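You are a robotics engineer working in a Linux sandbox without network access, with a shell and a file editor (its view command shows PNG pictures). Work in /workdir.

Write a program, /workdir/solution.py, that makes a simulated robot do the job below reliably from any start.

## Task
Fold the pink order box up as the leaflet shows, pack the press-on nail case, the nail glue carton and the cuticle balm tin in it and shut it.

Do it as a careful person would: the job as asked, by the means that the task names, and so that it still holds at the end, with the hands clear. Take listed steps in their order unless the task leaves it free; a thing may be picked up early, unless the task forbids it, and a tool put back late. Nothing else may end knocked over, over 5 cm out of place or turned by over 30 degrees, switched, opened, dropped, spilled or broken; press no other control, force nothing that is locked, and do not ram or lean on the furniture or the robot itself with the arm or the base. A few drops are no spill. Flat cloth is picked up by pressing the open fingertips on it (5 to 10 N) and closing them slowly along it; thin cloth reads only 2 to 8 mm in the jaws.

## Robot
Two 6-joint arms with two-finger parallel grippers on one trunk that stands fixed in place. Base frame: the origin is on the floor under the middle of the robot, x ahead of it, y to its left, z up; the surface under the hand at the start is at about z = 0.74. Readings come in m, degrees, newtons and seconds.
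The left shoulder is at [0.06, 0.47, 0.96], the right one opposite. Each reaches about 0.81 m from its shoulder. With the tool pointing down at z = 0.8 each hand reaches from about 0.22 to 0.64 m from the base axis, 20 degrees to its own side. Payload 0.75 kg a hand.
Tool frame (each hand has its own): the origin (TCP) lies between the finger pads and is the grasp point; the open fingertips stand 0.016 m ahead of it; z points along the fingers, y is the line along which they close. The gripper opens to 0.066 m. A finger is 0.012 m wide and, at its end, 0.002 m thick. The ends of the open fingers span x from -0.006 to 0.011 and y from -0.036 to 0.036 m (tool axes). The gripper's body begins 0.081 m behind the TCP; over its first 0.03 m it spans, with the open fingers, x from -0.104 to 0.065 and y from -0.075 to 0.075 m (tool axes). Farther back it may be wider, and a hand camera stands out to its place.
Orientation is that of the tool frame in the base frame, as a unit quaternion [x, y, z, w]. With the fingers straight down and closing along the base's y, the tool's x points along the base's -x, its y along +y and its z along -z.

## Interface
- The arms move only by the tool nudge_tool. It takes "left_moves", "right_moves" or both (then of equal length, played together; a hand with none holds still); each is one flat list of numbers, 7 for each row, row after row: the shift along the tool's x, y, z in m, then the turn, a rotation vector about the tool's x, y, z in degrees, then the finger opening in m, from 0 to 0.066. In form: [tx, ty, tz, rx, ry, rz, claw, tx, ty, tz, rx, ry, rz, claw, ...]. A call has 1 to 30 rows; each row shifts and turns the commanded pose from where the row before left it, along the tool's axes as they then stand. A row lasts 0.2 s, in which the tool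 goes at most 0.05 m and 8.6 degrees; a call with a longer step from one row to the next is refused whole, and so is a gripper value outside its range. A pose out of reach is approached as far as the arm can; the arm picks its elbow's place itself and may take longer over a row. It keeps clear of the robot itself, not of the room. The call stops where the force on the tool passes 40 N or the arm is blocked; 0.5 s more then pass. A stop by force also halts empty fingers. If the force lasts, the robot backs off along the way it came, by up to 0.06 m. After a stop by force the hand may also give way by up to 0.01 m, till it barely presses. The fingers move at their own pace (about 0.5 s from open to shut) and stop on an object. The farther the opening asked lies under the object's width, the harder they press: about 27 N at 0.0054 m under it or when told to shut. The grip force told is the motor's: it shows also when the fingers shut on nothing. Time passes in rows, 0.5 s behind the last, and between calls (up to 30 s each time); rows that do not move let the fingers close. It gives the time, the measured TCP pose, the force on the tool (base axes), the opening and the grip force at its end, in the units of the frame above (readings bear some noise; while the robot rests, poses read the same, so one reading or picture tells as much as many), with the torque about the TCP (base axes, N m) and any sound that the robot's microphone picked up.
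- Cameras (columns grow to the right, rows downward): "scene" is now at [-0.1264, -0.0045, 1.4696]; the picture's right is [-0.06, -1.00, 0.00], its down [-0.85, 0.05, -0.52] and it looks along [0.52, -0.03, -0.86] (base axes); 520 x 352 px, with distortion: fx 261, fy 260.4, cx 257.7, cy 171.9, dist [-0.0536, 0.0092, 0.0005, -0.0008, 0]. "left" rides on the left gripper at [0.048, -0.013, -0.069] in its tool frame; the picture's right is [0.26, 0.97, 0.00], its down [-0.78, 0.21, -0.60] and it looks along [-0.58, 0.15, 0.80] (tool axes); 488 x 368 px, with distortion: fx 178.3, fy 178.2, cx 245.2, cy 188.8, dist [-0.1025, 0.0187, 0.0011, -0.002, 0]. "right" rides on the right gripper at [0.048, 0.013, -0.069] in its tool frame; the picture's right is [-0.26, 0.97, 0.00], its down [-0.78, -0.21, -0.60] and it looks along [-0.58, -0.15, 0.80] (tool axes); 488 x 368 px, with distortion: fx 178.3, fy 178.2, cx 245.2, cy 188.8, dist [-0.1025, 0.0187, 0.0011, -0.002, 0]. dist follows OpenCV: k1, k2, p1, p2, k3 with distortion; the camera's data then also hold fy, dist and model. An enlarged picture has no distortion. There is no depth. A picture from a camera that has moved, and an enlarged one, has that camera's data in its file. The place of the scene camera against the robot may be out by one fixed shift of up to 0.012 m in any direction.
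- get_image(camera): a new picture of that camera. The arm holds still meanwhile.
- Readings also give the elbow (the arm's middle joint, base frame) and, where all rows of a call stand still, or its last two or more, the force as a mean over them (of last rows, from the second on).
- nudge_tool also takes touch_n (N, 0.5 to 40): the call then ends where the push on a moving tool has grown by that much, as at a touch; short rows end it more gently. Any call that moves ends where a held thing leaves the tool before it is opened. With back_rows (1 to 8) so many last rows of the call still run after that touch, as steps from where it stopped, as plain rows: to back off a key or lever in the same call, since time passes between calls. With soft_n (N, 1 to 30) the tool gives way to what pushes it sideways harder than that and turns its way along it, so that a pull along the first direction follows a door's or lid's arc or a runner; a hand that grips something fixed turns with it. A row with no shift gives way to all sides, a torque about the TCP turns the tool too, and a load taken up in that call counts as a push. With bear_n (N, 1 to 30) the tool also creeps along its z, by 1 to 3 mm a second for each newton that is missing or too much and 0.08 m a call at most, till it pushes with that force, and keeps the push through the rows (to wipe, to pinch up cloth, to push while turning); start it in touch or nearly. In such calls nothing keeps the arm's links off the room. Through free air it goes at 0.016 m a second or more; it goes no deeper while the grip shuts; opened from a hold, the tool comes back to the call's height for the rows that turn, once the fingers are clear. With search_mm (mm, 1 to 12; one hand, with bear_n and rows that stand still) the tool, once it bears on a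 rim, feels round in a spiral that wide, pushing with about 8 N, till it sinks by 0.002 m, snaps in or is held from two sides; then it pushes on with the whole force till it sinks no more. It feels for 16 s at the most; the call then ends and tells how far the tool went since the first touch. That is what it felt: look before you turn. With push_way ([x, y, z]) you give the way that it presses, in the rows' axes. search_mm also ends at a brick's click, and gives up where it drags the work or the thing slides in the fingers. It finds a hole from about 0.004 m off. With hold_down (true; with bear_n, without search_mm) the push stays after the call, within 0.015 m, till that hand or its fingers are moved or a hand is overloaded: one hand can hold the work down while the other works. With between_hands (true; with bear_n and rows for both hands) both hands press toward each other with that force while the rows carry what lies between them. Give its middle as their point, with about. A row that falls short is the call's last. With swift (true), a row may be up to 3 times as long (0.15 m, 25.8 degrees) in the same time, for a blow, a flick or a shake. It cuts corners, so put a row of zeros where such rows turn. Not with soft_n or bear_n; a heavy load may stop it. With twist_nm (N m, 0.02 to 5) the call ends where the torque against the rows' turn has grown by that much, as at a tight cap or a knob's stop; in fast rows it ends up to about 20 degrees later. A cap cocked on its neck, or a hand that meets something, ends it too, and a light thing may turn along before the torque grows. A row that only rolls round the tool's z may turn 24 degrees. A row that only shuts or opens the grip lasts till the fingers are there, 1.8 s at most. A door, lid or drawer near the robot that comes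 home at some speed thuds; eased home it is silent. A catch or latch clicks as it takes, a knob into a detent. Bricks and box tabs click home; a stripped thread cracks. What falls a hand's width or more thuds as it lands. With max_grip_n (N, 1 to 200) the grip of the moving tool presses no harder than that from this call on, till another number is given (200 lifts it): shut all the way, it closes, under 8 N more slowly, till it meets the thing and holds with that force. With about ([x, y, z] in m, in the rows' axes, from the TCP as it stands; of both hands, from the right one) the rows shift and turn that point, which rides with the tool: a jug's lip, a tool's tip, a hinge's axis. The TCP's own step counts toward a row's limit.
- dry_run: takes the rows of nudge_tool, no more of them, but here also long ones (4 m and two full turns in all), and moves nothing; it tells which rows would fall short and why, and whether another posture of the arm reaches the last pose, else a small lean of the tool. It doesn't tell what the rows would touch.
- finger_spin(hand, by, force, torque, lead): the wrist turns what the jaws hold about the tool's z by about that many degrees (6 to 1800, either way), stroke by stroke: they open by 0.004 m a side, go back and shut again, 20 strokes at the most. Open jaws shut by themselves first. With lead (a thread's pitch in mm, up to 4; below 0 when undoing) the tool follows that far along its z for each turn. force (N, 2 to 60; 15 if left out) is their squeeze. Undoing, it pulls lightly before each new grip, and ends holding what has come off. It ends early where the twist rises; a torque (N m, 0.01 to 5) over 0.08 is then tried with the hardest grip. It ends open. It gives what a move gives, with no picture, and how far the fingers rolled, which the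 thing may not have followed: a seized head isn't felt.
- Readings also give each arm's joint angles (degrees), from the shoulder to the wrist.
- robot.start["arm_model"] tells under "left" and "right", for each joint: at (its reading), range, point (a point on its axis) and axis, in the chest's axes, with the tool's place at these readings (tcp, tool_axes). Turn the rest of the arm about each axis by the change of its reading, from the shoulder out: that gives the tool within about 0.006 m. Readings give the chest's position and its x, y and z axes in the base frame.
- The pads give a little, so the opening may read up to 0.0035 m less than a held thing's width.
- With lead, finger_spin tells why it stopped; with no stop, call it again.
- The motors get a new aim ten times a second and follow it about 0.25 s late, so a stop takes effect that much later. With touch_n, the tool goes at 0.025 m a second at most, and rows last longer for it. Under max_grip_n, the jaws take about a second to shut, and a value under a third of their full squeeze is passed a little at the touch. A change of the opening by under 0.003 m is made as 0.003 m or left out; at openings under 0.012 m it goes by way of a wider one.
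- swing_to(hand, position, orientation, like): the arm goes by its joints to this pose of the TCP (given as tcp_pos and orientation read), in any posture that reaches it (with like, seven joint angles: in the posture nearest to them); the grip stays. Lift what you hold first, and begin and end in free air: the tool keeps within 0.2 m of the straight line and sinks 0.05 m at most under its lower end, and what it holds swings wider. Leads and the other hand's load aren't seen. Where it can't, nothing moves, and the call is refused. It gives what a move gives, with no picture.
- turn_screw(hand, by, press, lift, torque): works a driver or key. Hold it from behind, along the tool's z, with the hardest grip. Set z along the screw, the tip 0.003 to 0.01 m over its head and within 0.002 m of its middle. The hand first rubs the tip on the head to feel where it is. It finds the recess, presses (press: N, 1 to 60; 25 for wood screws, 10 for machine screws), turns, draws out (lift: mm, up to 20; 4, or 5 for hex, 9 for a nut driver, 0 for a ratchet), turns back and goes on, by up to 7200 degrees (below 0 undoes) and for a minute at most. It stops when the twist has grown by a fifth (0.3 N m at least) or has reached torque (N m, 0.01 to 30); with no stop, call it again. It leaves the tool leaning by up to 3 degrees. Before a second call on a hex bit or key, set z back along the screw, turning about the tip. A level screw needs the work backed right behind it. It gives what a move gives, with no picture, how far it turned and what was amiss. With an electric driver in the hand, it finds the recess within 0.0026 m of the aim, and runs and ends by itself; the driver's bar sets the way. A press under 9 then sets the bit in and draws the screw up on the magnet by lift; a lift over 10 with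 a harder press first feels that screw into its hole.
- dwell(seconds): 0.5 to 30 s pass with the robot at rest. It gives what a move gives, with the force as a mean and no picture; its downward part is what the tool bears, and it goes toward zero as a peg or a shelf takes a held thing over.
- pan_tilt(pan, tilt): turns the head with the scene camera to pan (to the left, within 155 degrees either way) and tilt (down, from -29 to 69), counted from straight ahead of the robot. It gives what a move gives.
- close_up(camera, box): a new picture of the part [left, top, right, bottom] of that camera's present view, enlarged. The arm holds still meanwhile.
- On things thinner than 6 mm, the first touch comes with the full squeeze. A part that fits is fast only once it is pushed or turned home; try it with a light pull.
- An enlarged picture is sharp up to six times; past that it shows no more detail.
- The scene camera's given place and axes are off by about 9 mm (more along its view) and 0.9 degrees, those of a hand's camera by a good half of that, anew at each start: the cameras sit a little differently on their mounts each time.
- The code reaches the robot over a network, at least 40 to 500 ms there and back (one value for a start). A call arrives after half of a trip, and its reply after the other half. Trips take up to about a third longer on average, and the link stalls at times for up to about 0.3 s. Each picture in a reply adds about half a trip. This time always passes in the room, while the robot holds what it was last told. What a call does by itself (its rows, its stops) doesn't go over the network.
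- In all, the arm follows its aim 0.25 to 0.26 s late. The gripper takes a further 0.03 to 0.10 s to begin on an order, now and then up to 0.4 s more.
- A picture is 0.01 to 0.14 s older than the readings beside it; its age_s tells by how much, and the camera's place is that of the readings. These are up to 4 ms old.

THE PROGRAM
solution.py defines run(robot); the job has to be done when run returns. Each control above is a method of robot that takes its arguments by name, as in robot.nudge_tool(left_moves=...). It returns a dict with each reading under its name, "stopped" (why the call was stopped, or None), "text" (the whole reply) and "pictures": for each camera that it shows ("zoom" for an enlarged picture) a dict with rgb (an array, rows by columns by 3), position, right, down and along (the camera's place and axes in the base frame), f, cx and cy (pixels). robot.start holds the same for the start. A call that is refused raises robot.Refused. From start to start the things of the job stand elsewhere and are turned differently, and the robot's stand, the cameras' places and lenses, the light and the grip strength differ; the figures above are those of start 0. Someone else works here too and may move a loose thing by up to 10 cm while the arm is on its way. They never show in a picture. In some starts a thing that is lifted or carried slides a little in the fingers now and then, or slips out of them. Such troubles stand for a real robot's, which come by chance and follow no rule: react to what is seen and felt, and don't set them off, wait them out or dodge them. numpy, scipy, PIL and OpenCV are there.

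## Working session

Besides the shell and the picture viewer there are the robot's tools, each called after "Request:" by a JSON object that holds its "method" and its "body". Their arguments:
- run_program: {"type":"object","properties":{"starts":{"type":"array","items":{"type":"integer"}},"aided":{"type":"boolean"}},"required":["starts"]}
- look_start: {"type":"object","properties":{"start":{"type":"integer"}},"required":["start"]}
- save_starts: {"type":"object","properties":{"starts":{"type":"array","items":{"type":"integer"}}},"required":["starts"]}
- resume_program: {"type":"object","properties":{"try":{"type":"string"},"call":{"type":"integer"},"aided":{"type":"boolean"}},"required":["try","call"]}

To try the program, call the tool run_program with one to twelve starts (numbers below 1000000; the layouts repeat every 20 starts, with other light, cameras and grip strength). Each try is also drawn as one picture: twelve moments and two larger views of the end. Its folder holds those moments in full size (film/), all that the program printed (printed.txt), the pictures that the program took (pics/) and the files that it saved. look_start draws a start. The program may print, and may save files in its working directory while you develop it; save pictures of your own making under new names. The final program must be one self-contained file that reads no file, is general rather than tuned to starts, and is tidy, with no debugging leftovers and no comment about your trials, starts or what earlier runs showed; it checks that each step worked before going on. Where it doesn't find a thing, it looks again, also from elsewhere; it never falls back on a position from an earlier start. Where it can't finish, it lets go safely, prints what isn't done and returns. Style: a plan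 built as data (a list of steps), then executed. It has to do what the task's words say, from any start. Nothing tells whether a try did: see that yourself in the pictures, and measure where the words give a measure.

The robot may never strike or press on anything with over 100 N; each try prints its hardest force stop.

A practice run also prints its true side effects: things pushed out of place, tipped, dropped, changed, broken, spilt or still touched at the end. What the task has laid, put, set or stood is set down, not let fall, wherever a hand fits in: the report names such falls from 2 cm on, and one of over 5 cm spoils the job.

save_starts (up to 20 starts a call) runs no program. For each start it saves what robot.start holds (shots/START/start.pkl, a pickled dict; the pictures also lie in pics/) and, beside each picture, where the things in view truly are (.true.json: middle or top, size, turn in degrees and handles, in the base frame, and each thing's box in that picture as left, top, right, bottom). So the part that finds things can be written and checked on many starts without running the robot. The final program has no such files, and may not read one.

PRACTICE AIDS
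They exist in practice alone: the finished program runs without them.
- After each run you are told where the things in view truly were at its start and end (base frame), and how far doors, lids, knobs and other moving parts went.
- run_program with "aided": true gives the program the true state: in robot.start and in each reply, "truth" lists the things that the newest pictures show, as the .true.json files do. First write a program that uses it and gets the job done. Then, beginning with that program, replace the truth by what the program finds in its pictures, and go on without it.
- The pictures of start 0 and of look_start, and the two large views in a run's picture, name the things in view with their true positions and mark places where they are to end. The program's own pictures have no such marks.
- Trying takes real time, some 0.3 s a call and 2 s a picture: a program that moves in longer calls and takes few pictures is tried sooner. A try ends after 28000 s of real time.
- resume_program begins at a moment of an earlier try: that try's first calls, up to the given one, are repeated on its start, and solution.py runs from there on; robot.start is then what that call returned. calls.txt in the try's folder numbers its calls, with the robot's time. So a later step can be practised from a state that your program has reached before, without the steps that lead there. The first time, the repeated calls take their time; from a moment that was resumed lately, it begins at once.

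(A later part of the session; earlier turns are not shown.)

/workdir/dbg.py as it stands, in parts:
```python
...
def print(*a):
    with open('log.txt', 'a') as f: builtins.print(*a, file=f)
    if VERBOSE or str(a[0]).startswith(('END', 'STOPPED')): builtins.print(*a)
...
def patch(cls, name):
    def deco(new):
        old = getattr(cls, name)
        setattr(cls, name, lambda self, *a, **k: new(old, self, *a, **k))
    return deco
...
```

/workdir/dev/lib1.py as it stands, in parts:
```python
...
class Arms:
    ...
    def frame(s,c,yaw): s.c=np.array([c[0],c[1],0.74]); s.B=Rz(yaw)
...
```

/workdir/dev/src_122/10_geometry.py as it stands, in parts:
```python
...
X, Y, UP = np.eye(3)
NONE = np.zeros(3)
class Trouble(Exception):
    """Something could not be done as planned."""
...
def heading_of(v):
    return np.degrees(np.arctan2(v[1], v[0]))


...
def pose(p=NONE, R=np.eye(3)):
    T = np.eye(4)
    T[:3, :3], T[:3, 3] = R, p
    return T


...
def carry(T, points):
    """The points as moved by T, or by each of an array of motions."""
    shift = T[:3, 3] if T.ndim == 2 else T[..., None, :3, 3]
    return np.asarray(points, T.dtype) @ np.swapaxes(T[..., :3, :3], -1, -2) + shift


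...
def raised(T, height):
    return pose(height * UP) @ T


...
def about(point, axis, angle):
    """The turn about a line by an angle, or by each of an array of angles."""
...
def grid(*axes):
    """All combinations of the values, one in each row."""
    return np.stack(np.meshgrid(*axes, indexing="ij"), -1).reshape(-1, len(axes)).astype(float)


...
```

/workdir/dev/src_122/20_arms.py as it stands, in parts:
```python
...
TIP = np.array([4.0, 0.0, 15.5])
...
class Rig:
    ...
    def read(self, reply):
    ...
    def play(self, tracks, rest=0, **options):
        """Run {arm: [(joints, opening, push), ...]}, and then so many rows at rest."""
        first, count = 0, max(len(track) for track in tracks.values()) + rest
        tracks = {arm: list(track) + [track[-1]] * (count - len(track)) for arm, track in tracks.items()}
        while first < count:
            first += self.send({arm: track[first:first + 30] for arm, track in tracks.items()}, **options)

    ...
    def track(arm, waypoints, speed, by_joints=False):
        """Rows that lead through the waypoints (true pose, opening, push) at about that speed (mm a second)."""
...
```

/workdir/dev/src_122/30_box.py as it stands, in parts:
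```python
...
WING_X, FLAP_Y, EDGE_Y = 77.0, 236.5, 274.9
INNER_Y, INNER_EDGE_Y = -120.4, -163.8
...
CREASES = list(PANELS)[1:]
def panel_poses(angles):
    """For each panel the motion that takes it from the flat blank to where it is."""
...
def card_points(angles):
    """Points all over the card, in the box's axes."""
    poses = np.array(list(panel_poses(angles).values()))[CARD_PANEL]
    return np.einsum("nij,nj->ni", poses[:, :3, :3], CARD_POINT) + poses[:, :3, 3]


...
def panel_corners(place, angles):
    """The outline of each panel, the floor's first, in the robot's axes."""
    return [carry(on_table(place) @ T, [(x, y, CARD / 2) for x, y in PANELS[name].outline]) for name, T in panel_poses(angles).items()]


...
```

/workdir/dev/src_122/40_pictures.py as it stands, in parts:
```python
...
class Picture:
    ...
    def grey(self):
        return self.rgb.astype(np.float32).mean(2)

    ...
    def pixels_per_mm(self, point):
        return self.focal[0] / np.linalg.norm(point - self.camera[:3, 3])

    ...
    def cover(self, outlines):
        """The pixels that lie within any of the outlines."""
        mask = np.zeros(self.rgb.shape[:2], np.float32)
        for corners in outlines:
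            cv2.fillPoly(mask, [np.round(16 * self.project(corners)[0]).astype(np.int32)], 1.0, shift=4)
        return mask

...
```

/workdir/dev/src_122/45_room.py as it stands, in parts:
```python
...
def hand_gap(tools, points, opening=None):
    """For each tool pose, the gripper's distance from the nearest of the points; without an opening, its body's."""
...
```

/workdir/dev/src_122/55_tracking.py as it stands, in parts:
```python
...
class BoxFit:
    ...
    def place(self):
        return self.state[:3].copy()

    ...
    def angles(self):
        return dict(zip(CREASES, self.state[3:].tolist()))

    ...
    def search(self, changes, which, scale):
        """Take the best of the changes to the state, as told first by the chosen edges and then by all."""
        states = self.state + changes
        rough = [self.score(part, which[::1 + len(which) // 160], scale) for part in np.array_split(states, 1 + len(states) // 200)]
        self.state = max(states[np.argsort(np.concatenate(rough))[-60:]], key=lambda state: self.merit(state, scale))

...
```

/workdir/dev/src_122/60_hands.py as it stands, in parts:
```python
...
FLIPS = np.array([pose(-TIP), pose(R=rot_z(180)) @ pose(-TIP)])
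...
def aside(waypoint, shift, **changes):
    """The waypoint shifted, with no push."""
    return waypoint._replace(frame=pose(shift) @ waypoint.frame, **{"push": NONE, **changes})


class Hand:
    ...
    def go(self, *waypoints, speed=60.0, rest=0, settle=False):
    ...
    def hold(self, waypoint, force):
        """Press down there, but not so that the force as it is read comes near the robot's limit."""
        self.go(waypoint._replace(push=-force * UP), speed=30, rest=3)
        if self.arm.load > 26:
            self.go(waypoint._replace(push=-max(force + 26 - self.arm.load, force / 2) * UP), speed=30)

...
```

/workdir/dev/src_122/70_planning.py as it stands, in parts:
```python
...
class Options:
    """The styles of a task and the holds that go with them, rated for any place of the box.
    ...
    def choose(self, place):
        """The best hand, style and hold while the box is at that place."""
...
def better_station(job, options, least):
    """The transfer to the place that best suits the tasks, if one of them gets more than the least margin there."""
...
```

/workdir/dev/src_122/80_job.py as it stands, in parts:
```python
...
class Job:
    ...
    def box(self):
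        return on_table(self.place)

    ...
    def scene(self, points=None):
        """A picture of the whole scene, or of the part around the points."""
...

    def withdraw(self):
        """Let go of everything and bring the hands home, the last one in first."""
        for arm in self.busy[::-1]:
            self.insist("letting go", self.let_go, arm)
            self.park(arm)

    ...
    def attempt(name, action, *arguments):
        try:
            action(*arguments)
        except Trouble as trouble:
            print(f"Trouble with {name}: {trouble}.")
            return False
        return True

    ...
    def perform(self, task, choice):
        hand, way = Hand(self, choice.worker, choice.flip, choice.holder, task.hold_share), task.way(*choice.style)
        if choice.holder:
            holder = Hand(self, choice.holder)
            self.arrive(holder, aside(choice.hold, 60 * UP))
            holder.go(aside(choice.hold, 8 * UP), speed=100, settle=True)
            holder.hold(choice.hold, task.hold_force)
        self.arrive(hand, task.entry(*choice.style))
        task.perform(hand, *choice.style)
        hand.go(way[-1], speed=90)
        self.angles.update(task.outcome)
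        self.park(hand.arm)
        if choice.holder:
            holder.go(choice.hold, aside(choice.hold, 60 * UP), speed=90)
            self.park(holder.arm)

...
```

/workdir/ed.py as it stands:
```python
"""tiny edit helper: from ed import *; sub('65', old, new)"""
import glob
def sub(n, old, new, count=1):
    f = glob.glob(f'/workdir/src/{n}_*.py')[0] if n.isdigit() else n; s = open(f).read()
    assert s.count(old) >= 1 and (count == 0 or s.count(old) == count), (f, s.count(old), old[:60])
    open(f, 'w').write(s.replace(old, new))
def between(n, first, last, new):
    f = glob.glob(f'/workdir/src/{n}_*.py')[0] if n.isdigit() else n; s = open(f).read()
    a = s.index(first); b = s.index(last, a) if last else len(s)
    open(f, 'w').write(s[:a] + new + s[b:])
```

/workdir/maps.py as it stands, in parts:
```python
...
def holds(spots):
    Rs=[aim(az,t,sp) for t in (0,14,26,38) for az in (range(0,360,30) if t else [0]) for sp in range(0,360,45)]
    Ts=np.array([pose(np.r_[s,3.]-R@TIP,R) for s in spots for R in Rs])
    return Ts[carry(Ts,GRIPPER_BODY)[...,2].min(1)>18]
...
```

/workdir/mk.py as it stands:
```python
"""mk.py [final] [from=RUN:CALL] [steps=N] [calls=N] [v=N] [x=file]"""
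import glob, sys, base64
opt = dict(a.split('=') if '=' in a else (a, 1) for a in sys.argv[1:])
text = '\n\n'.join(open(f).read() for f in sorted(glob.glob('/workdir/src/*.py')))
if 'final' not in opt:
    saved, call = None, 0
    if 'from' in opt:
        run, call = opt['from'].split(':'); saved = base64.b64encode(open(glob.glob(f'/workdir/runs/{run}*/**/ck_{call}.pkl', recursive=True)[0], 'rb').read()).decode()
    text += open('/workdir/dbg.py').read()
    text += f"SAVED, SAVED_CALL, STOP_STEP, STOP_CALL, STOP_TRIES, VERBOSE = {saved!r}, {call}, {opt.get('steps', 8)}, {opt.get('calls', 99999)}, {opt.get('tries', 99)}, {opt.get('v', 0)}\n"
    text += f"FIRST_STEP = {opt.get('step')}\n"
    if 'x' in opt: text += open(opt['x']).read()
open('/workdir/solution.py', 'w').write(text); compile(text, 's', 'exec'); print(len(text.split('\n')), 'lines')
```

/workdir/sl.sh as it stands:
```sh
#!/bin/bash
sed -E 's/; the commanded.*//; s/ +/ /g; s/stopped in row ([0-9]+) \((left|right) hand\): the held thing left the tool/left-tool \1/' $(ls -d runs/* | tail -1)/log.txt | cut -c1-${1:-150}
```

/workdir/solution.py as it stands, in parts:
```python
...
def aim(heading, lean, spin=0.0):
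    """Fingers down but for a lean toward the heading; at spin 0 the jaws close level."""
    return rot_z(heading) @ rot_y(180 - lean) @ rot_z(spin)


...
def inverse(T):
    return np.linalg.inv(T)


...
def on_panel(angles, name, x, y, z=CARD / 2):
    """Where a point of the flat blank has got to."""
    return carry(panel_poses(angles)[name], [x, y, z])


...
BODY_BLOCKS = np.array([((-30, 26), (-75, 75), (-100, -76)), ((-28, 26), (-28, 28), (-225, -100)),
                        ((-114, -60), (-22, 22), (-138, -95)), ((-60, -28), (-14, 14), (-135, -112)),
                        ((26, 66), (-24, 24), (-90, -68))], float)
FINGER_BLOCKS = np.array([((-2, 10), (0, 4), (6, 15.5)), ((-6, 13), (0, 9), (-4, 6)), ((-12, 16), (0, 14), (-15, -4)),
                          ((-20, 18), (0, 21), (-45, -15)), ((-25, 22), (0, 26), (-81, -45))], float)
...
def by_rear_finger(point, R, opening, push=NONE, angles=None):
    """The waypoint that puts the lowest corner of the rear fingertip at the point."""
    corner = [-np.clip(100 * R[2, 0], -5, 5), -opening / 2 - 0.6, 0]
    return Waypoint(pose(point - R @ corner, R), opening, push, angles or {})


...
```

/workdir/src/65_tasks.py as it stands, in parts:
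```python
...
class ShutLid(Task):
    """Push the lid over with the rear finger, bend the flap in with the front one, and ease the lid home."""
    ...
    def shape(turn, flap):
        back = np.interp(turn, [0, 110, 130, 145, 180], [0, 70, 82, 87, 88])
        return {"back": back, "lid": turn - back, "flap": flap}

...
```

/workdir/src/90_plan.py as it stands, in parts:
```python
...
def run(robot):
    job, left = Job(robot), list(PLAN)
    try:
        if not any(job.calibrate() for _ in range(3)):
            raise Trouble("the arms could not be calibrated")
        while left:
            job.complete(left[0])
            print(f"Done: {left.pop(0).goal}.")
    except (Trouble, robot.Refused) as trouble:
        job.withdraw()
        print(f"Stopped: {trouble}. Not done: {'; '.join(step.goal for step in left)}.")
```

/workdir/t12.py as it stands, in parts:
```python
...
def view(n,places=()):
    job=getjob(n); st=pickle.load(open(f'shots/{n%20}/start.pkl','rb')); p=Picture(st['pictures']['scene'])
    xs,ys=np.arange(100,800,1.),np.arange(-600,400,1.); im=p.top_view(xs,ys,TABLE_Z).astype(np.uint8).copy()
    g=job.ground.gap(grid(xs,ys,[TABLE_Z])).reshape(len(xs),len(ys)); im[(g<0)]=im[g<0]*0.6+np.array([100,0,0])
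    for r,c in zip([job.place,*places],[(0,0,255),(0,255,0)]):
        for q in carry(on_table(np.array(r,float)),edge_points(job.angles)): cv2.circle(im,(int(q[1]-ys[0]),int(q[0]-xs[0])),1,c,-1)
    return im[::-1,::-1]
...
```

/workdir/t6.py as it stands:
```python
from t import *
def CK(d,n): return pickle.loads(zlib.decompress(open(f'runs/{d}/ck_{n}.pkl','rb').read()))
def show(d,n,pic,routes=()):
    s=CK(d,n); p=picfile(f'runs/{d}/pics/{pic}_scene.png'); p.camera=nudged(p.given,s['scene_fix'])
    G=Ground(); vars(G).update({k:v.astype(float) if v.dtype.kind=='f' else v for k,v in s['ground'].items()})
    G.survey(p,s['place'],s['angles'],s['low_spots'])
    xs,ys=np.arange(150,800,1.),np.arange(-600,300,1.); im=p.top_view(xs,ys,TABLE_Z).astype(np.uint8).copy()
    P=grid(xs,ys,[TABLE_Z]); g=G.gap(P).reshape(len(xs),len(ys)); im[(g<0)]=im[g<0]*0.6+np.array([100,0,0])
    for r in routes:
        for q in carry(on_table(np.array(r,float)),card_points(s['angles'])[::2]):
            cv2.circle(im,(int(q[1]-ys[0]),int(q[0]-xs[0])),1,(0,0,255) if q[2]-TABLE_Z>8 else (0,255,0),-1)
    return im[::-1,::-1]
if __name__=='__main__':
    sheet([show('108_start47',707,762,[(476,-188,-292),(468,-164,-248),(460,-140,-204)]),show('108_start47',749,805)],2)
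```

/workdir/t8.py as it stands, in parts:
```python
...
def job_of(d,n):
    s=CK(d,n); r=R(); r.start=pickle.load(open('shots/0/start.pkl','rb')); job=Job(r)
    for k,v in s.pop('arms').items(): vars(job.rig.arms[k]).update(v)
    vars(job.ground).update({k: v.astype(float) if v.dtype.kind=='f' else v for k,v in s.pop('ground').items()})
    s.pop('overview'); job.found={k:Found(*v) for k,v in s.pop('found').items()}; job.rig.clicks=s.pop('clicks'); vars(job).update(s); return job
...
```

View /workdir/v/m.png

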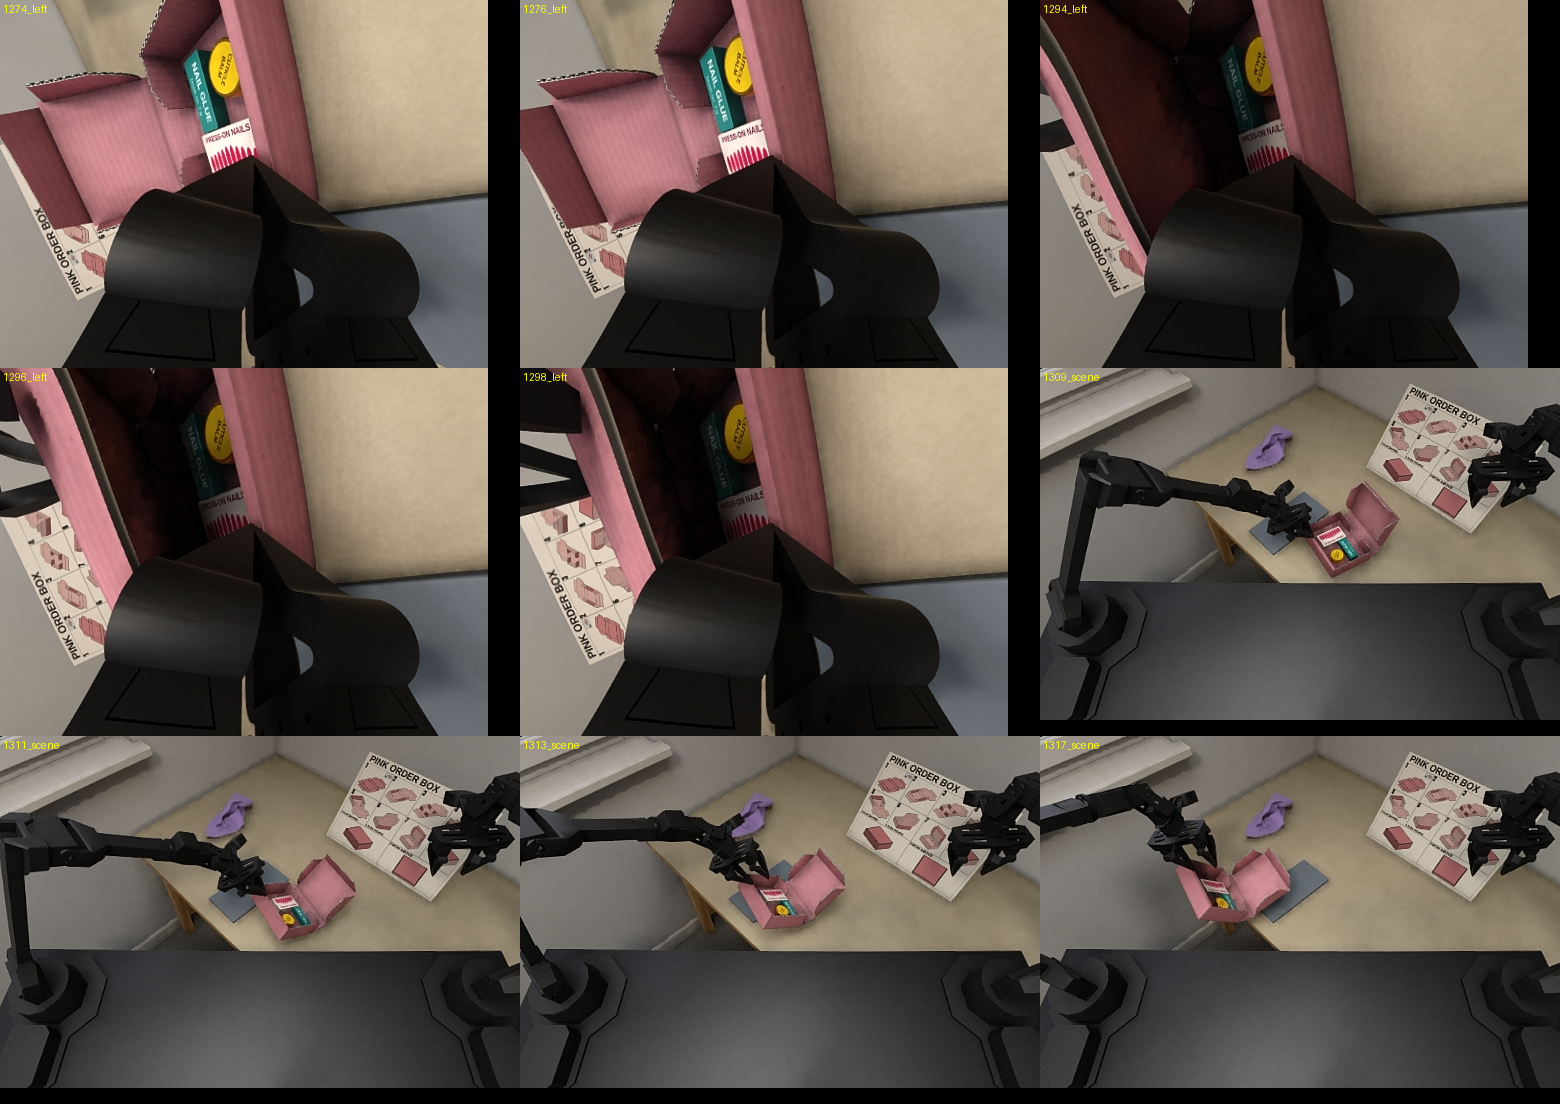

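```bash
cd /workdir && cat t8.py | head -30; grep -H " lid: " runs/122_*/log.txt runs/112_*/log.txt | grep -v "open lid"; grep -n "def raised_points" -B12 -A8 src/30_box.py
```

```text
from t6 import *
class R: Refused=KeyError
def job_of(d,n):
    s=CK(d,n); r=R(); r.start=pickle.load(open('shots/0/start.pkl','rb')); job=Job(r)
    for k,v in s.pop('arms').items(): vars(job.rig.arms[k]).update(v)
    vars(job.ground).update({k: v.astype(float) if v.dtype.kind=='f' else v for k,v in s.pop('ground').items()})
    s.pop('overview'); job.found={k:Found(*v) for k,v in s.pop('found').items()}; job.rig.clicks=s.pop('clicks'); vars(job).update(s); return job
if __name__=='__main__':
  for d,n in (('108_start46',414),('108_start48',398)):
    job=job_of(d,n); c=Options(TurnEar(job,'left','front')).choose(job.place); T=job.box@c.hold.frame@FLIPS[0]
    print(c.margin,c.hold.frame[:3,3],T[:3,3],T[:3,2]*10,T[:3,0]*10,plate_gap(carry(T,BODY_CORNERS)),plate_gap(carry(T,BODY_POINTS)).min(),plate_gap(c.holder.forearm(T)),c.holder.joints_for(T))
    T2=c.holder.fk(c.holder.joints_for(T)); print(plate_gap(carry(T2,BODY_CORNERS)))
runs/122_start74/log.txt:@981 t2086 lid: R(-16, 25)1 m12 hold [-31. -59.  52.] lean 45 cpu 17
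runs/122_start75/log.txt:@925 t2158 lid: R(-16, 25)1 m12 hold [-31. -59.  52.] lean 45 cpu 16
runs/122_start76/log.txt:@1121 t2707 lid: R(-16, 25)0 m6 hold [-34. -60.  49.] lean 45 cpu 16
runs/122_start76/log.txt:Trouble with the lid: it jams.
runs/122_start76/log.txt:@1227 t3068 lid: R(-16, 25)1 m11 hold [-31. -59.  52.] lean 45 cpu 14
runs/122_start77/log.txt:@908 t2139 lid: R(16, -25)0 m12 hold [ 32. -59.  52.] lean 45 cpu 17
runs/122_start78/log.txt:@1010 t2158 lid: R(-16, 25)1 m12 hold [-31. -59.  52.] lean 45 cpu 16
runs/122_start79/log.txt:@923 t2082 lid: R(-16, 25)1 m12 hold [-31. -59.  52.] lean 45 cpu 1
runs/112_start70/log.txt:@958 t2220 lid: R(16, -25)0 m12 hold [ 32. -59.  52.] lean 45 cpu 0
runs/112_start71/log.txt:@1026 t2295 lid: R(16, -25)0 m12 hold [ 32. -59.  52.] lean 45 cpu 10
runs/112_start72/log.txt:@1012 t2374 lid: R(-16, 25)1 m12 hold [-25. -65.  50.] lean 45 cpu 10
runs/112_start72/log.txt:@1073 t2488 lid: R(-16, 25)1 m9 hold [-29. -60.  53.] lean 45 cpu 0
runs/112_start73/log.txt:@901 t2155 lid: R(-16, 25)1 m10 hold [-31. -59.  52.] lean 45 cpu 0
104-    return np.einsum("nij,nj->ni", poses[:, :3, :3], CARD_POINT) + poses[:, :3, 3]
105-
106-
107-def edge_points(angles):
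108-    return card_points(angles)[:len(EDGE_POINT) // 2]
109-
110-
111-def panel_corners(place, angles):
112-    """The outline of each panel, the floor's first, in the robot's axes."""
113-    return [carry(on_table(place) @ T, [(x, y, CARD / 2) for x, y in PANELS[name].outline]) for name, T in panel_poses(angles).items()]
114-
115-
116:def raised_points(angles):
117-    points = card_points(angles)
118-    return points[points[:, 2] > 8]
```

```bash
cd /workdir && sed -n 85,104p src/30_box.py && python3 mk.py final && cat > t16.py <<'EOF'
from t8 import *
import sys
def fine(angles):
    P=panel_poses(angles)
    return np.vstack([carry(P['flap'], grid(np.arange(-72,73,3),[FLAP_Y,FLAP_Y+13,FLAP_Y+26,EDGE_Y],[0]))])
def sweep(task):
    return np.vstack([fine({**task.angles,**task.shape(t,f)}) for t,f in [(t,task.angles['flap']) for t in range(120,150,2)]+task.TUCK+[(t,95) for t in range(167,180,2)]])
if __name__=='__main__':
  for d,n in (('122_start74',981),('122_start75',925),('122_start76',1121),('122_start77',908),('122_start79',923),('112_start70',958),('112_start72',1073),('112_start73',901),('123_start76',1187)):
    job=job_of(d,n); t=ShutLid('lid',job); o=Options(t); c=o.choose(job.place); H=c.hold.frame@FLIPS[0]
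    z=H[:3,2]
    print(d,n,'m%.1f'%c.margin,c.style,c.flip,c.hold.frame[:3,3].round(),'head %.0f'%heading_of(z),'x',(H[:3,0]*10).round(),'flap %.0f'%t.angles['flap'],'gap %.1f'%hand_gap(H,sweep(t),0), 'early %.1f'%hand_gap(H,sweep(t)[:196*17],0))
EOF
python3 t16.py
```

```text
def panel_at(points):
    """The number of the panel at each point of the flat blank, or -1."""
    cell = np.clip(points[..., :2] + CHART_MIDDLE + 0.5, 0, 2 * CHART_MIDDLE - 1).astype(np.int16)
    return PANEL_CHART[cell[..., 0], cell[..., 1]]


CHART_MIDDLE = 300
PANEL_CHART = _panel_chart()
EDGE_PANEL, EDGE_POINT, EDGE_OUT, EDGE_CUT = _edge_samples()
ON_RIM = EDGE_CUT & (panel_at(EDGE_POINT + 4 * EDGE_OUT) < 0) & (panel_at(EDGE_POINT + 9 * EDGE_OUT) < 0)
RIM_POINTS, RIM_NORMALS = EDGE_POINT[ON_RIM] + CARD / 2 * UP, EDGE_OUT[ON_RIM]
FACE_POINT = grid(np.arange(-120, 121, 20), np.arange(-150, 271, 20), [CARD / 2])
CARD_POINT = np.vstack([EDGE_POINT[::2], FACE_POINT[panel_at(FACE_POINT) >= 0]])
CARD_PANEL = np.r_[EDGE_PANEL[::2], panel_at(FACE_POINT)[panel_at(FACE_POINT) >= 0]]


def card_points(angles):
    """Points all over the card, in the box's axes."""
    poses = np.array(list(panel_poses(angles).values()))[CARD_PANEL]
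    return np.einsum("nij,nj->ni", poses[:, :3, :3], CARD_POINT) + poses[:, :3, 3]
2305 lines
122_start74 981 m6.1 (-16, 25) 0 [-34. -60.  49.] head 60 x [ 8. -6. -1.] flap 55 gap -9.0 early -9.0
122_start75 925 m5.0 (-16, 25) 0 [-29. -60.  53.] head 60 x [1. 7. 7.] flap 57 gap -3.0 early -3.0
122_start76 1121 m6.1 (-16, 25) 0 [-34. -60.  49.] head 60 x [ 8. -6. -1.] flap 55 gap -9.0 early -9.0
122_start77 908 m4.0 (0, -25) 0 [ 25. -65.  50.] head 120 x [ 9.  3. -2.] flap 59 gap -3.0 early -3.0
122_start79 923 m12.4 (-16, 25) 1 [-31. -59.  52.] head 60 x [-3.  8.  6.] flap 55 gap -3.0 early -3.0
112_start70 958 m12.4 (16, -25) 0 [ 32. -59.  52.] head 120 x [3. 8. 6.] flap 53 gap -3.0 early -3.0
112_start72 1073 m9.3 (-16, 25) 1 [-29. -60.  53.] head 60 x [1. 7. 7.] flap 53 gap -3.0 early -3.0
112_start73 901 m10.3 (-16, 25) 1 [-31. -59.  52.] head 60 x [-3.  8.  6.] flap 54 gap -3.0 early -3.0
123_start76 1187 m6.1 (-16, 25) 0 [-34. -60.  49.] head 60 x [ 8. -6. -1.] flap 54 gap -9.0 early -9.0
```

```bash
cd /workdir && cat > t17.py <<'EOF'
from t16 import *
import solution as S
def exact(H,P):
    L=carry(inverse(H),P); L2=L.copy(); L2[:,1]=abs(L2[:,1]); g=99
    for blocks,l in((BODY_BLOCKS,L),(FINGER_BLOCKS,L2)):
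        for b in blocks:
            d=abs(l-b.mean(1))-np.ptp(b,axis=1)/2; g=min(g,(np.linalg.norm(np.maximum(d,0),axis=1)+np.minimum(d.max(1),0)).min())
    return g
if __name__=='__main__':
  job=job_of('122_start76',1121); t=ShutLid('lid',job); P=sweep(t)[:196*21]
  for turn,f in [(140,55),(147,55),(147,47)]+t.TUCK: print(turn,f,on_panel(t.shape(turn,f),'flap',0,EDGE_Y,0).round()[1:],on_panel(t.shape(turn,f),'flap',0,FLAP_Y,0).round()[1:],end='; ')
  print()
  spins=(-180,-157,-135, -112, -90, -68, -45,-22,0,22, 45, 68, 90, 112, 135,157)
  print(spins)
  for lean in (38,45,52,58):
    for heading in (45,60,75,90):
        print(lean,heading,' '.join('%4.0f'%exact(by_rear_finger(np.array([-30, -63.0, 49.0]), aim(heading, lean, spin - heading + 90), 0).frame@FLIPS[0],P) for spin in spins))
  for spin in spins: print(spin,(aim(60,45,spin+30)[:,0]*10).round(),end=' ')
EOF
python3 t17.py
```

```text
140 55 [-61. 119.] [-24. 129.]; 147 55 [-70. 102.] [-35. 117.]; 147 47 [-72. 108.] [-34. 117.]; 149 58 [-71.  96.] [-37. 113.]; 151 66 [-70.  86.] [-39. 109.]; 152 75 [-67.  79.] [-41. 107.]; 153 85 [-62.  73.] [-42. 105.]; 154 95 [-57.  67.] [-43. 103.]; 155 105 [-51.  63.] [-44. 101.]; 157 110 [-48.  58.] [-46.  97.]; 159 112 [-47.  54.] [-47.  93.]; 162 112 [-47.  48.] [-50.  86.]; 165.5 111 [-47.  41.] [-52.  79.]; 
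(-180, -157, -135, -112, -90, -68, -45, -22, 0, 22, 45, 68, 90, 112, 135, 157)
38 45   -9  -10  -10  -10  -10  -10  -10  -10  -10   -8   -8   -8   -6   -9  -10  -10
38 60   -6   -6   -7   -9  -10  -10   -9  -10  -10   -7   -6   -7   -6   -5   -6   -7
38 75   -5   -4   -4   -5   -7   -9  -10   -8  -10  -10   -6   -4   -5   -5   -4   -3
38 90   -2   -4   -4   -3   -3   -5   -9   -9   -7   -9   -9   -7   -3   -3   -4   -4
45 45   -6   -7  -10  -10  -10  -10  -10   -9   -7   -6   -6   -7   -5   -6   -8   -8
45 60   -4   -3   -3   -9   -7   -7   -8   -8   -7   -3   -3   -5   -4   -2   -2   -5
45 75   -3   -2   -1   -1   -4   -6   -5   -4   -6   -6   -2   -1   -3   -3   -2    1
45 90    2   -1   -2   -1    1   -2   -5   -5   -2   -6   -6   -2   -0   -1   -2   -2
52 45   -3   -5   -7  -10   -9   -9  -10   -6   -4   -2   -4   -5   -2   -4   -5   -5
52 60   -2    0   -1   -6   -5   -3   -7   -4   -4   -1    1   -3   -2   -0   -0   -2
52 75   -0    0    2    3   -3   -2   -2   -3   -2   -2    0    3   -1   -1    0    3
52 90    4    1    0    2    5    1   -2   -2    0   -2   -2    1    4    2    0    0
58 45   -1   -2   -5   -9   -6   -7   -8   -4   -1   -2   -2   -3   -0   -1   -4   -3
58 60   -0    3    1   -3   -3   -2   -4   -3   -2    2    3   -1    1    2    2    1
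58 75    2    2    5    7   -0   -0    0   -0   -1    0    3    6    2    1    2    5
58 90    6    3    2    5    9    3    0    0    3    0    0    2    8    4    2    2
-180 [7. 3. 6.] -157 [ 9. -0.  4.] -135 [ 9. -3.  2.] -112 [ 8. -6. -1.] -90 [ 6. -7. -4.] -68 [ 3. -8. -6.] -45 [-1. -7. -7.] -22 [-5. -5. -7.] 0 [-7. -3. -6.] 22 [-9.  0. -4.] 45 [-9.  3. -2.] 68 [-8.  6.  1.] 90 [-6.  7.  4.] 112 [-3.  8.  6.] 135 [1. 7. 7.] 157 [5. 5. 7.] 
```

```bash
cd /workdir && cat > t18.py <<'EOF'
from t17 import *
import time,re,glob
def mkholds(leans,least):
    t=ShutLid.__new__(ShutLid); t.angles={**dict.fromkeys(CREASES,90.),'flap':55}; P=sweep(t)[:196*21]
    F=np.array([by_rear_finger(np.array([x, -63.5, 49.0]), aim(heading, lean, spin - heading + 90), 0).frame
              for x in (-30, 0, 30) for lean in leans for heading in range(30, 151, 15)
              for spin in (-135, -112, -90, -68, -45, 45, 68, 90, 112, 135)])
    g=np.array([exact(H@FLIPS[0],P) for H in F]); return F[g>least][:,None],P
ShutLid.holds,P=mkholds((45,52,58),-3.2); print(ShutLid.holds.shape)
for f in sorted(glob.glob('runs/122_*/log.txt')+glob.glob('runs/112_*/log.txt')):
    txt=open(f).read(); n=int(re.search(r'@(\d+) t\d+ lid: ',txt).group(1)); d=f.split('/')[1]
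    job=job_of(d,n); t0=time.time(); t=ShutLid('lid',job); o=Options(t); c=o.choose(job.place)
    def show(c):
        H=c.hold.frame@FLIPS[0]
        return 'm%.1f %s%s%d %s head %.0f lean %.0f gap %.0f'%(c.margin,c.worker.name[0],c.style,c.flip,c.hold.frame[:3,3].round(),heading_of(H[:3,2]),np.degrees(np.arccos(-H[2,2])),exact(H,P))
    print(d,job.place.round(),show(c),'%.0fs'%(time.time()-t0))
    if c.margin<7:
        tr=better_station(job,[o],max(c.margin+3,0))
        print('    ->',tr and (tr.route[-1].round(),show(o.choose(tr.route[-1]))),'%.0fs'%(time.time()-t0))
EOF
python3 t18.py
```

```text
(382, 1, 4, 4)
112_start70 [ 368. -134. -199.] m19.6 r(16, -25)0 [ 25. -65.  50.] head 120 lean 52 gap -1 0s
112_start71 [ 390. -120. -158.] m19.6 r(0, -25)0 [ 30. -64.  48.] head 135 lean 58 gap -0 0s
112_start72 [ 358.  -97. -193.] m12.9 r(8, -25)0 [ 25. -65.  49.] head 105 lean 58 gap 7 0s
112_start73 [ 349.  -94. -188.] m10.3 r(-16, 25)1 [-25. -66.  50.] head 60 lean 45 gap -3 0s
122_start74 [ 325. -101. -154.] m12.6 r(-16, 25)0 [-31. -60.  53.] head 60 lean 58 gap 2 0s
122_start75 [ 321. -138. -154.] m9.5 r(-8, 25)0 [-31. -60.  53.] head 60 lean 58 gap 2 0s
122_start76 [ 334.  -97. -152.] m10.3 r(-16, 25)0 [-31. -60.  52.] head 60 lean 52 gap 0 0s
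122_start77 [ 352. -135. -161.] m12.3 r(0, -25)0 [ 25. -66.  50.] head 120 lean 58 gap 4 0s
122_start78 [ 321. -154. -143.] m8.0 r(-16, 0)0 [-30. -63.  50.] head 45 lean 58 gap -2 0s
122_start79 [ 316.  -25. -184.] m17.5 r(-8, 25)1 [-25. -65.  51.] head 60 lean 58 gap 4 0s
```

```bash
cd /workdir && sed -n 1,60p src/40_pictures.py && cat > x13.py <<'EOF'
@patch(Job, 'let_go')
def _(old, job, arm):
    if arm.gap > 0.8: return old(job, arm)
    r, rig, T = job.robot, job.rig, arm.tool
    def to(name, A, opening=0.0, speed=30):
        rig.play({arm: rig.track(arm, [(A, opening, NONE)], speed)}, rest=2); f = job.box[:3, :3].T @ r.reply[arm.name + '_force']
        job.scene(carry(job.box, card_points(job.angles))); t = r.truth.get('pink order box', {})
        print(r.n, name, 'tip', carry(inverse(job.box) @ arm.tool, TIP), 'F', f, 'box', carry(inverse(job.box) @ job.D, np.array(t.get('centre', [0, 0, 0])) * 1000), t.get('yaw'))
    tip = carry(T, TIP)
    to('rest', T); to('up', raised(T, 15)); to('down', T)
    to('axis', T @ pose(-20 * UP)); to('up', raised(T @ pose(-20 * UP), 10)); to('back', T)
    to('open', T, 12.0); to('up', raised(T, 15), 12.0); to('shut', raised(T, 15)); to('down', T)
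    for a in (20, -20): to('twist', about(tip, T[:3, 2], a) @ raised(T, 3))
    to('up', raised(T, 15))
    raise Trouble('debug')
@patch(Job, 'insist')
def _(old, job, name, action, *a): action(*a)
EOF
python3 mk.py from=123_start76:1187 calls=1190 x=x13.py; tail -32 dbg.py
```

```text
# ---------------------------------------------------------------- pictures

class Picture:
    """One picture with its lens. Camera poses have x to the right, y down and z along the view.

    free marks the pixels that are well away from anything as dark as the robot."""

    def __init__(self, data):
        self.rgb = np.asarray(data["rgb"])
        self.size = np.array(self.rgb.shape[1::-1])
        self.focal = np.array([data["f"], data.get("fy", data["f"])], float)
        self.centre = np.array([data["cx"], data["cy"]], float)
        self.dist = np.array(data.get("dist", np.zeros(5)), float)
        axes = np.stack([data["right"], data["down"], data["along"]], 1)
        self.given = pose(np.array(data["position"]) * 1000, Rotation.from_matrix(axes).as_matrix())
        self.camera = self.given
        dark = ((self.grey < 75) & (self.magenta < 20)).astype(np.uint8)
        dark = cv2.morphologyEx(dark, cv2.MORPH_OPEN, np.ones((5, 5), np.uint8))
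        self.free = 1 - cv2.dilate(dark, np.ones((9, 9), np.uint8)).astype(np.float32)

    @property
    def grey(self):
        return self.rgb.astype(np.float32).mean(2)

    @property
    def magenta(self):
        return self.rgb.astype(np.float32) @ np.array([1, -2, 1], np.float32)

    def project(self, points, camera=None):
        """Pixels of the points, and which of them lie in the picture."""
        d = carry(inverse(self.camera if camera is None else camera), points)
        x, y = np.moveaxis(d[..., :2] / np.maximum(d[..., 2:], 0.1), -1, 0)
        k1, k2, p1, p2, _ = self.dist
        r2 = x * x + y * y
        gain = 1 + k1 * np.minimum(r2, 4) + k2 * np.minimum(r2, 4) ** 2
        uv = np.stack([x * gain + 2 * p1 * x * y + p2 * (r2 + 2 * x * x), y * gain + p1 * (r2 + 2 * y * y) + 2 * p2 * x * y], -1)
        uv = np.clip(uv * self.focal + self.centre, -3000, 3000)
        return uv, (d[..., 2] > 10) & (r2 < 4) & np.all((uv > 3) & (uv < self.size - 4), -1)

    def pixels_per_mm(self, point):
        return self.focal[0] / np.linalg.norm(point - self.camera[:3, 3])

    @staticmethod
    def at_pixels(layer, uv, border=cv2.BORDER_CONSTANT):
        rows = uv.astype(np.float32).reshape(-1, *uv.shape[-2:])
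        return cv2.remap(layer, rows, None, cv2.INTER_LINEAR, borderMode=border).reshape(uv.shape[:-1] + layer.shape[2:])

    def at_points(self, layer, points):
        """A layer's values where the points are seen; zero outside the picture."""
        uv, seen = self.project(points)
        return self.at_pixels(layer, np.where(seen[..., None], uv, -9))

    def shows(self, points):
        """Which of the points are in the picture and hidden neither by an arm nor by the robot's plate."""
        eye = self.camera[:3, 3]
        at_plate = points[..., 0] + (eye[0] - points[..., 0]) * np.clip((PLATE_TOP - points[..., 2]) / (eye[2] - points[..., 2]), 0, 1)
        return (self.at_points(self.free, points) > 0.9) & (at_plate > PLATE_X)

    def top_view(self, xs, ys, z, layer=None):
        """The level plane at height z, as an array [x, y]."""
2483 lines
    place, true = true_state(job.robot.truth, job.angles); new = {k: true[k] for k in KNOWN if abs(true[k] - SAID.get(k, job.angles[k])) > 1.5}; SAID.update(new)
    E = inverse(job.box) @ job.D @ on_table(place) if place is not None else np.eye(4)
    print('      ', job.robot.n, 'box', np.r_[E[:2, 3], heading_of(E[:, 0])], ' '.join(f'{short(k)} {v:.0f}' for k, v in new.items()))
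def PEEK(job):
    uv = job.overview.project(carry(job.box, [0, 20, 30]))[0]; uv = np.clip(uv, [75, 51], job.overview.size - [76, 52])
    return [int(v) for v in (*uv - [74, 50], *uv + [74, 50])]
@patch(Rig, 'grip')
def _(old, rig, arm, *a, **k):
    g = old(rig, arm, *a, **k)
    if VERBOSE > 1: print('   grip', rig.robot.n, round(g, 1))
    if VERBOSE > 2: peek(JOB[0], arm)
    return g
JOB = []
_calibrate = calibrate
def calibrate(arms, place, scene, rim, views):
    r = _calibrate(arms, place, scene, rim, views)
    print('  cal', r[0], 'worst %.2f' % r[2], len(rim.points), [len(v.rim.points) for v in views])
    return r
def run(robot):
    job = restore(robot) if SAVED else Job(Spy(robot))
    JOB.append(job)
    if SAVED and not job.ground.tint.any(): job.survey()
    try:
        if not SAVED and not any(job.calibrate() for _ in range(3)): raise Trouble('calibration')
        if FIRST_STEP is not None: STEP[0] = FIRST_STEP
        EXTRA(job)
        while STEP[0] < STOP_STEP:
            job.complete(PLAN[STEP[0]]); STEP[0] += 1
        checkpoint(job); print('END', job.robot.n, 'pics', job.robot.pics, 't', job.robot.t)
    except Trouble as trouble:
        print('STOPPED', trouble, 'step', STEP[0], 'call', job.robot.n)
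def EXTRA(job): pass
```

Request:
{"method": "resume_program", "body": {"try": "123_start76", "call": 1187, "aided": true}}

```text
start 76: the program ran to its end; ended at 2969 s after 54 calls; force stops 0; side effects: none; picture: runs/125_start76/film.png
truly, at the start (base frame, m): pink order box middle [0.344, -0.135, 0.741], turned -140.0 degrees; press-on nail case middle [0.496, -0.008, 0.756], turned -136.0 degrees; pink order box inside top [0.346, -0.137, 0.743], turned -140.0 degrees; nail glue carton middle [0.44, 0.049, 0.756], turned -136.0 degrees; cuticle balm tin middle [0.388, 0.103, 0.756], turned -136.0 degrees; pink order box back wall middle [0.403, -0.204, 0.741], turned to -0.0 degrees (shut 90.0, open 0.0); pink order box right back ear middle [0.323, -0.272, 0.741], turned to 0.0 degrees (shut 90.0, open 0.0); pink order box right side middle [0.264, -0.204, 0.741], turned to -0.0 degrees (shut 90.0, open 0.0); pink order box lid middle [0.458, -0.269, 0.741], turned to -0.0 degrees (shut 90.0, open 0.0); pink order box left back ear middle [0.482, -0.135, 0.741], turned to 0.0 degrees (shut 90.0, open 0.0); pink order box left front ear middle [0.364, 0.003, 0.741], turned to -0.0 degrees (shut 90.0, open 0.0); pink order box right lid wing middle [0.388, -0.332, 0.741], turned to 0.0 degrees (shut 90.0, open 0.0); order board middle [0.44, 0.049, 0.744], turned -136.0 degrees; pink order box left side middle [0.424, -0.067, 0.741], turned to -0.0 degrees (shut 90.0, open 0.0); pink order box front wall middle [0.286, -0.067, 0.741], turned to -0.0 degrees (shut 90.0, open 0.0); pink order box left lid wing middle [0.532, -0.21, 0.741], turned to 0.0 degrees (shut 90.0, open 0.0)
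truly, at the end (base frame, m): pink order box middle [0.331, -0.097, 0.741], turned -157.0 degrees; press-on nail case middle [0.36, -0.089, 0.751], turned 113.0 degrees; pink order box inside top [0.332, -0.099, 0.743], turned -157.0 degrees; nail glue carton middle [0.314, -0.13, 0.751], turned 23.0 degrees; cuticle balm tin middle [0.293, -0.096, 0.752], turned -23.0 degrees; pink order box wall top middle [0.307, -0.039, 0.788], turned to 93.8 degrees (shut 90.0, open 0.0); pink order box front wall middle [0.305, -0.036, 0.765], turned to 89.4 degrees (shut 90.0, open 0.0); pink order box inner wall middle [0.308, -0.042, 0.765], turned to 85.3 degrees (shut 90.0, open 0.0); pink order box left side middle [0.406, -0.066, 0.765], turned to 89.8 degrees (shut 90.0, open 0.0); order board middle [0.435, 0.043, 0.744], turned -137.0 degrees; pink order box left back ear middle [0.406, -0.135, 0.765], turned to 89.2 degrees (shut 90.0, open 0.0); pink order box right side middle [0.256, -0.129, 0.765], turned to 89.8 degrees (shut 90.0, open 0.0); pink order box back wall middle [0.363, -0.175, 0.758], turned to 43.6 degrees (shut 90.0, open 0.0); pink order box right back ear middle [0.305, -0.177, 0.765], turned to 89.2 degrees (shut 90.0, open 0.0); pink order box left lid wing middle [0.441, -0.161, 0.841], turned to 89.8 degrees (shut 90.0, open 0.0); pink order box lid middle [0.376, -0.205, 0.833], turned to 31.2 degrees (shut 90.0, open 0.0)
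truly, parts that move: pink order box back wall turns from 90 (shut) to 0 (open) degrees: -0 at the start, -0 to 88.5 on the way, 43.6 at the end; pink order box right back ear turns from 90 (shut) to 0 (open) degrees: 0 at the start, 0 to 89.2 on the way, 89.2 at the end; pink order box right side turns from 90 (shut) to 0 (open) degrees: -0 at the start, -0 to 89.8 on the way, 89.8 at the end; pink order box lid turns from 90 (shut) to 0 (open) degrees: -0 at the start, -0 to 64.2 on the way, 31.2 at the end; pink order box left back ear turns from 90 (shut) to 0 (open) degrees: 0 at the start, 0 to 89.2 on the way, 89.2 at the end; pink order box left front ear turns from 90 (shut) to 0 (open) degrees: -0 at the start, -0 to -0 on the way, -0 at the end; pink order box right lid wing turns from 90 (shut) to 0 (open) degrees: 0 at the start, 0 to 89.8 on the way, 89.7 at the end; pink order box left side turns from 90 (shut) to 0 (open) degrees: -0 at the start, -0 to 89.8 on the way, 89.8 at the end
STOPPED debug step 7 call 1241
```

```bash
cd /workdir && ./sl.sh | cut -c1-200
```

```text
@1187 t0 lid: R(-16, 25)0 m6 hold [-34. -60. 49.] lean 45 cpu 16
Trouble with the lid: it jams.
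1217 rest tip [-35.8 -57.7 50.3] F [ 1.9 -6.5 2.2] box [0.1 2.2 2. ] -152.0
1219 up tip [-35.8 -60.6 59. ] F [-1.5 7.2 -5.4] box [-1. -4. 7.] -152.0
1221 down tip [-35.8 -59.5 50.9] F [ 0.8 -5.8 4.1] box [-0.4 1.3 2. ] -152.0
1223 axis tip [-41.1 -72.2 59.2] F [-1.6 7.4 -5.9] box [ -5.9 -15.1 6. ] -152.0
1225 up tip [-41.2 -72.9 68.3] F [-0.4 6.1 -6.4] box [ -5.6 -20.9 11. ] -152.0
1227 back tip [-36.5 -58.2 50.7] F [ 0.2 -6.8 3.4] box [-1.3 1.8 2. ] -152.0
1229 open tip [-34.9 -54.9 54.2] F [ 1.7 -2.4 4.5] box [-2.6 1.4 1. ] -152.0
1231 up tip [-33.7 -61. 59.9] F [-1.1 7.6 -5.9] box [-1.1 -6.3 4. ] -152.0
1233 shut tip [-33.7 -61.6 59.9] F [-2.6 8.2 0.5] box [ 1.6 -5.5 7. ] -152.0
1235 down tip [-33.9 -58.7 50.5] F [ 1.4 -6.4 2.1] box [1.8 1.2 2. ] -152.0
1237 twist tip [-34.4 -60. 51.7] F [-2.2 7.9 -4.2] box [ 6.2 -3.4 1. ] -157.0
1239 twist tip [-35.4 -60. 52.4] F [ 1.3 -2.4 2.2] box [ 6.2 -3.4 1. ] -157.0
1241 up tip [-33.1 -61.5 60.1] F [-0.6 3.8 -4.7] box [ 6.2 -3.4 1. ] -157.0
STOPPED debug step 7 call 1241
```

```bash
cd /workdir && sed -n 60,80p src/40_pictures.py && sed -n 1,30p src/10_geometry.py && sed -n 1,14p src/30_box.py
```

```text
        """The level plane at height z, as an array [x, y]."""
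        layer = self.rgb.astype(np.float32) if layer is None else layer
        return self.at_points(layer, grid(xs, ys, [z]).reshape(len(xs), len(ys), 3))

    def cover(self, outlines):
        """The pixels that lie within any of the outlines."""
        mask = np.zeros(self.rgb.shape[:2], np.float32)
        for corners in outlines:
            cv2.fillPoly(mask, [np.round(16 * self.project(corners)[0]).astype(np.int32)], 1.0, shift=4)
        return mask

    def profiles(self, camera, layers, points, along, outward, reach):
        """Cuts through the layers across the picture of each edge point, at half-pixel steps."""
        uv, seen = self.project(points, camera)
        t = unit(self.project(points + 0.5 * along, camera)[0] - uv)
        n = np.stack([t[:, 1], -t[:, 0]], 1)
        n *= np.where(dot(self.project(points + 0.5 * outward, camera)[0] - uv, n) < 0, -1, 1)[:, None]
        across = np.arange(-reach - 4, reach + 4.01, 0.5)[:, None, None] * n[:, None, None]
        spots = uv[:, None, None] + across + np.array([-1.5, 0, 1.5])[:, None] * t[:, None, None]
        return uv, n, seen, [self.at_pixels(layer, spots, cv2.BORDER_REPLICATE).mean(2) for layer in layers]

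"""Folds the pink order box as its leaflet shows, packs the three articles and shuts it.

The flat blank first serves to calibrate arms and cameras. Then the steps of PLAN, at the end of this file, are
taken in their order. Each step tells from the measured state of the box which tasks are left. For a task one hand
holds the box down and the other works on it; the box is moved first where they could not reach.

Lengths are in millimetres, angles in degrees and forces in newtons; only the calls to the robot use metres.
The box's axes: x to its right, y from the front wall to the lid, z up from the table.
"""
import itertools
import re
from collections import Counter, namedtuple

import cv2
import numpy as np
from scipy.optimize import least_squares
from scipy.spatial.transform import Rotation

TABLE_Z = 740.0
PLATE_X, PLATE_TOP = 180.0, 836.0
OPEN = 66.0
SIDES = {"left": -1, "right": 1}
X, Y, UP = np.eye(3)
NONE = np.zeros(3)


class Trouble(Exception):
    """Something could not be done as planned."""


# ---------------------------------------------------------------- the box

CARD = 3.0
SIDE_X, WALL_Y, EAR_Y, WALL = 81.5, 66.6, 63.2, 47.1
WING_X, FLAP_Y, EDGE_Y = 77.0, 236.5, 274.9
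INNER_Y, INNER_EDGE_Y = -120.4, -163.8

Panel = namedtuple("Panel", "parent at axis outline edges")


def _panels():
    """The flat blank. Of the edges of each outline, c marks the cut ones and - the creases."""
    def both(*half):
        return [*half, *((-x, y) for x, y in half[::-1])]
```

```bash
cd /workdir && cat > e.py <<'EOF'
from ed import *
sub('40', '''    def profiles(self''', '''    def shift_to(self, later, outlines):
        """About how far what lies within the outlines has moved, by a later picture of the same view."""
        first, second = self.grey.astype(np.uint8), later.grey.astype(np.uint8)
        corners = cv2.goodFeaturesToTrack(first, 80, 0.02, 8, mask=(self.cover(outlines) * self.free * later.free).astype(np.uint8))
        if corners is None:
            return 0.0
        moved = cv2.calcOpticalFlowPyrLK(first, second, corners, None)[0]
        return np.median(np.linalg.norm(moved - corners, axis=-1)) / self.pixels_per_mm(outlines[0][0])

    def profiles(self''')
sub('30', 'INNER_Y, INNER_EDGE_Y = -120.4, -163.8\n', 'INNER_Y, INNER_EDGE_Y = -120.4, -163.8\nFRONT_TOP = np.array([-63.5, 49.0])  # y and z of the finished front wall\'s top\n')
sub('80', '''    def withdraw(self):
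        """Let go of everything and bring the hands home, the last one in first."""
        for arm in self.busy[::-1]:
''', '''    def unhook(self, arm):
        """Lift shut fingers off the front wall. A tip that has caught there takes the box along, and is twisted free."""
        def move(*tools):
            self.rig.play({arm: self.rig.track(arm, [(tool, 0.0, NONE) for tool in tools], 60)}, rest=2)

        T, outlines = arm.tool, panel_corners(self.place, self.angles)
        if arm.gap > 0.8 or np.linalg.norm(carry(inverse(self.box) @ T, TIP)[1:] - FRONT_TOP) > 14:
            return
        for twist in (20, -20, 30, -30, 0):
            before = self.scene(np.vstack(outlines))
            self.attempt("lifting off", move, T, raised(T, 35))
            if before.shift_to(self.scene(np.vstack(outlines)), outlines) < 6:
                return
            self.attempt("twisting free", move, raised(T, 3), about(carry(T, TIP), T[:3, 2], twist) @ raised(T, 3), raised(T, 3))
        raise Trouble("a finger is caught in the front wall")

    def withdraw(self):
        """Let go of everything and bring the hands home, the last one in first."""
        for arm in self.busy[::-1]:
            self.unhook(arm)
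''')
sub('80', '''            holder.go(choice.hold, aside(choice.hold, 60 * UP), speed=90)
''', '''            holder.go(choice.hold)
            self.unhook(holder.arm)
            holder.go(aside(choice.hold, 60 * UP), speed=90)
''')
sub('90', '        job.withdraw()\n', '        job.attempt("bringing the hands home", job.withdraw)\n')
EOF
python3 e.py && cat >> dbg.py <<'EOF'
@patch(Picture, 'shift_to')
def _(old, p, *a):
    s = old(p, *a); print('  lifted off, box shift %.1f' % s); return s
EOF
python3 mk.py from=123_start76:1187 calls=1190
```

```text
2498 lines
```

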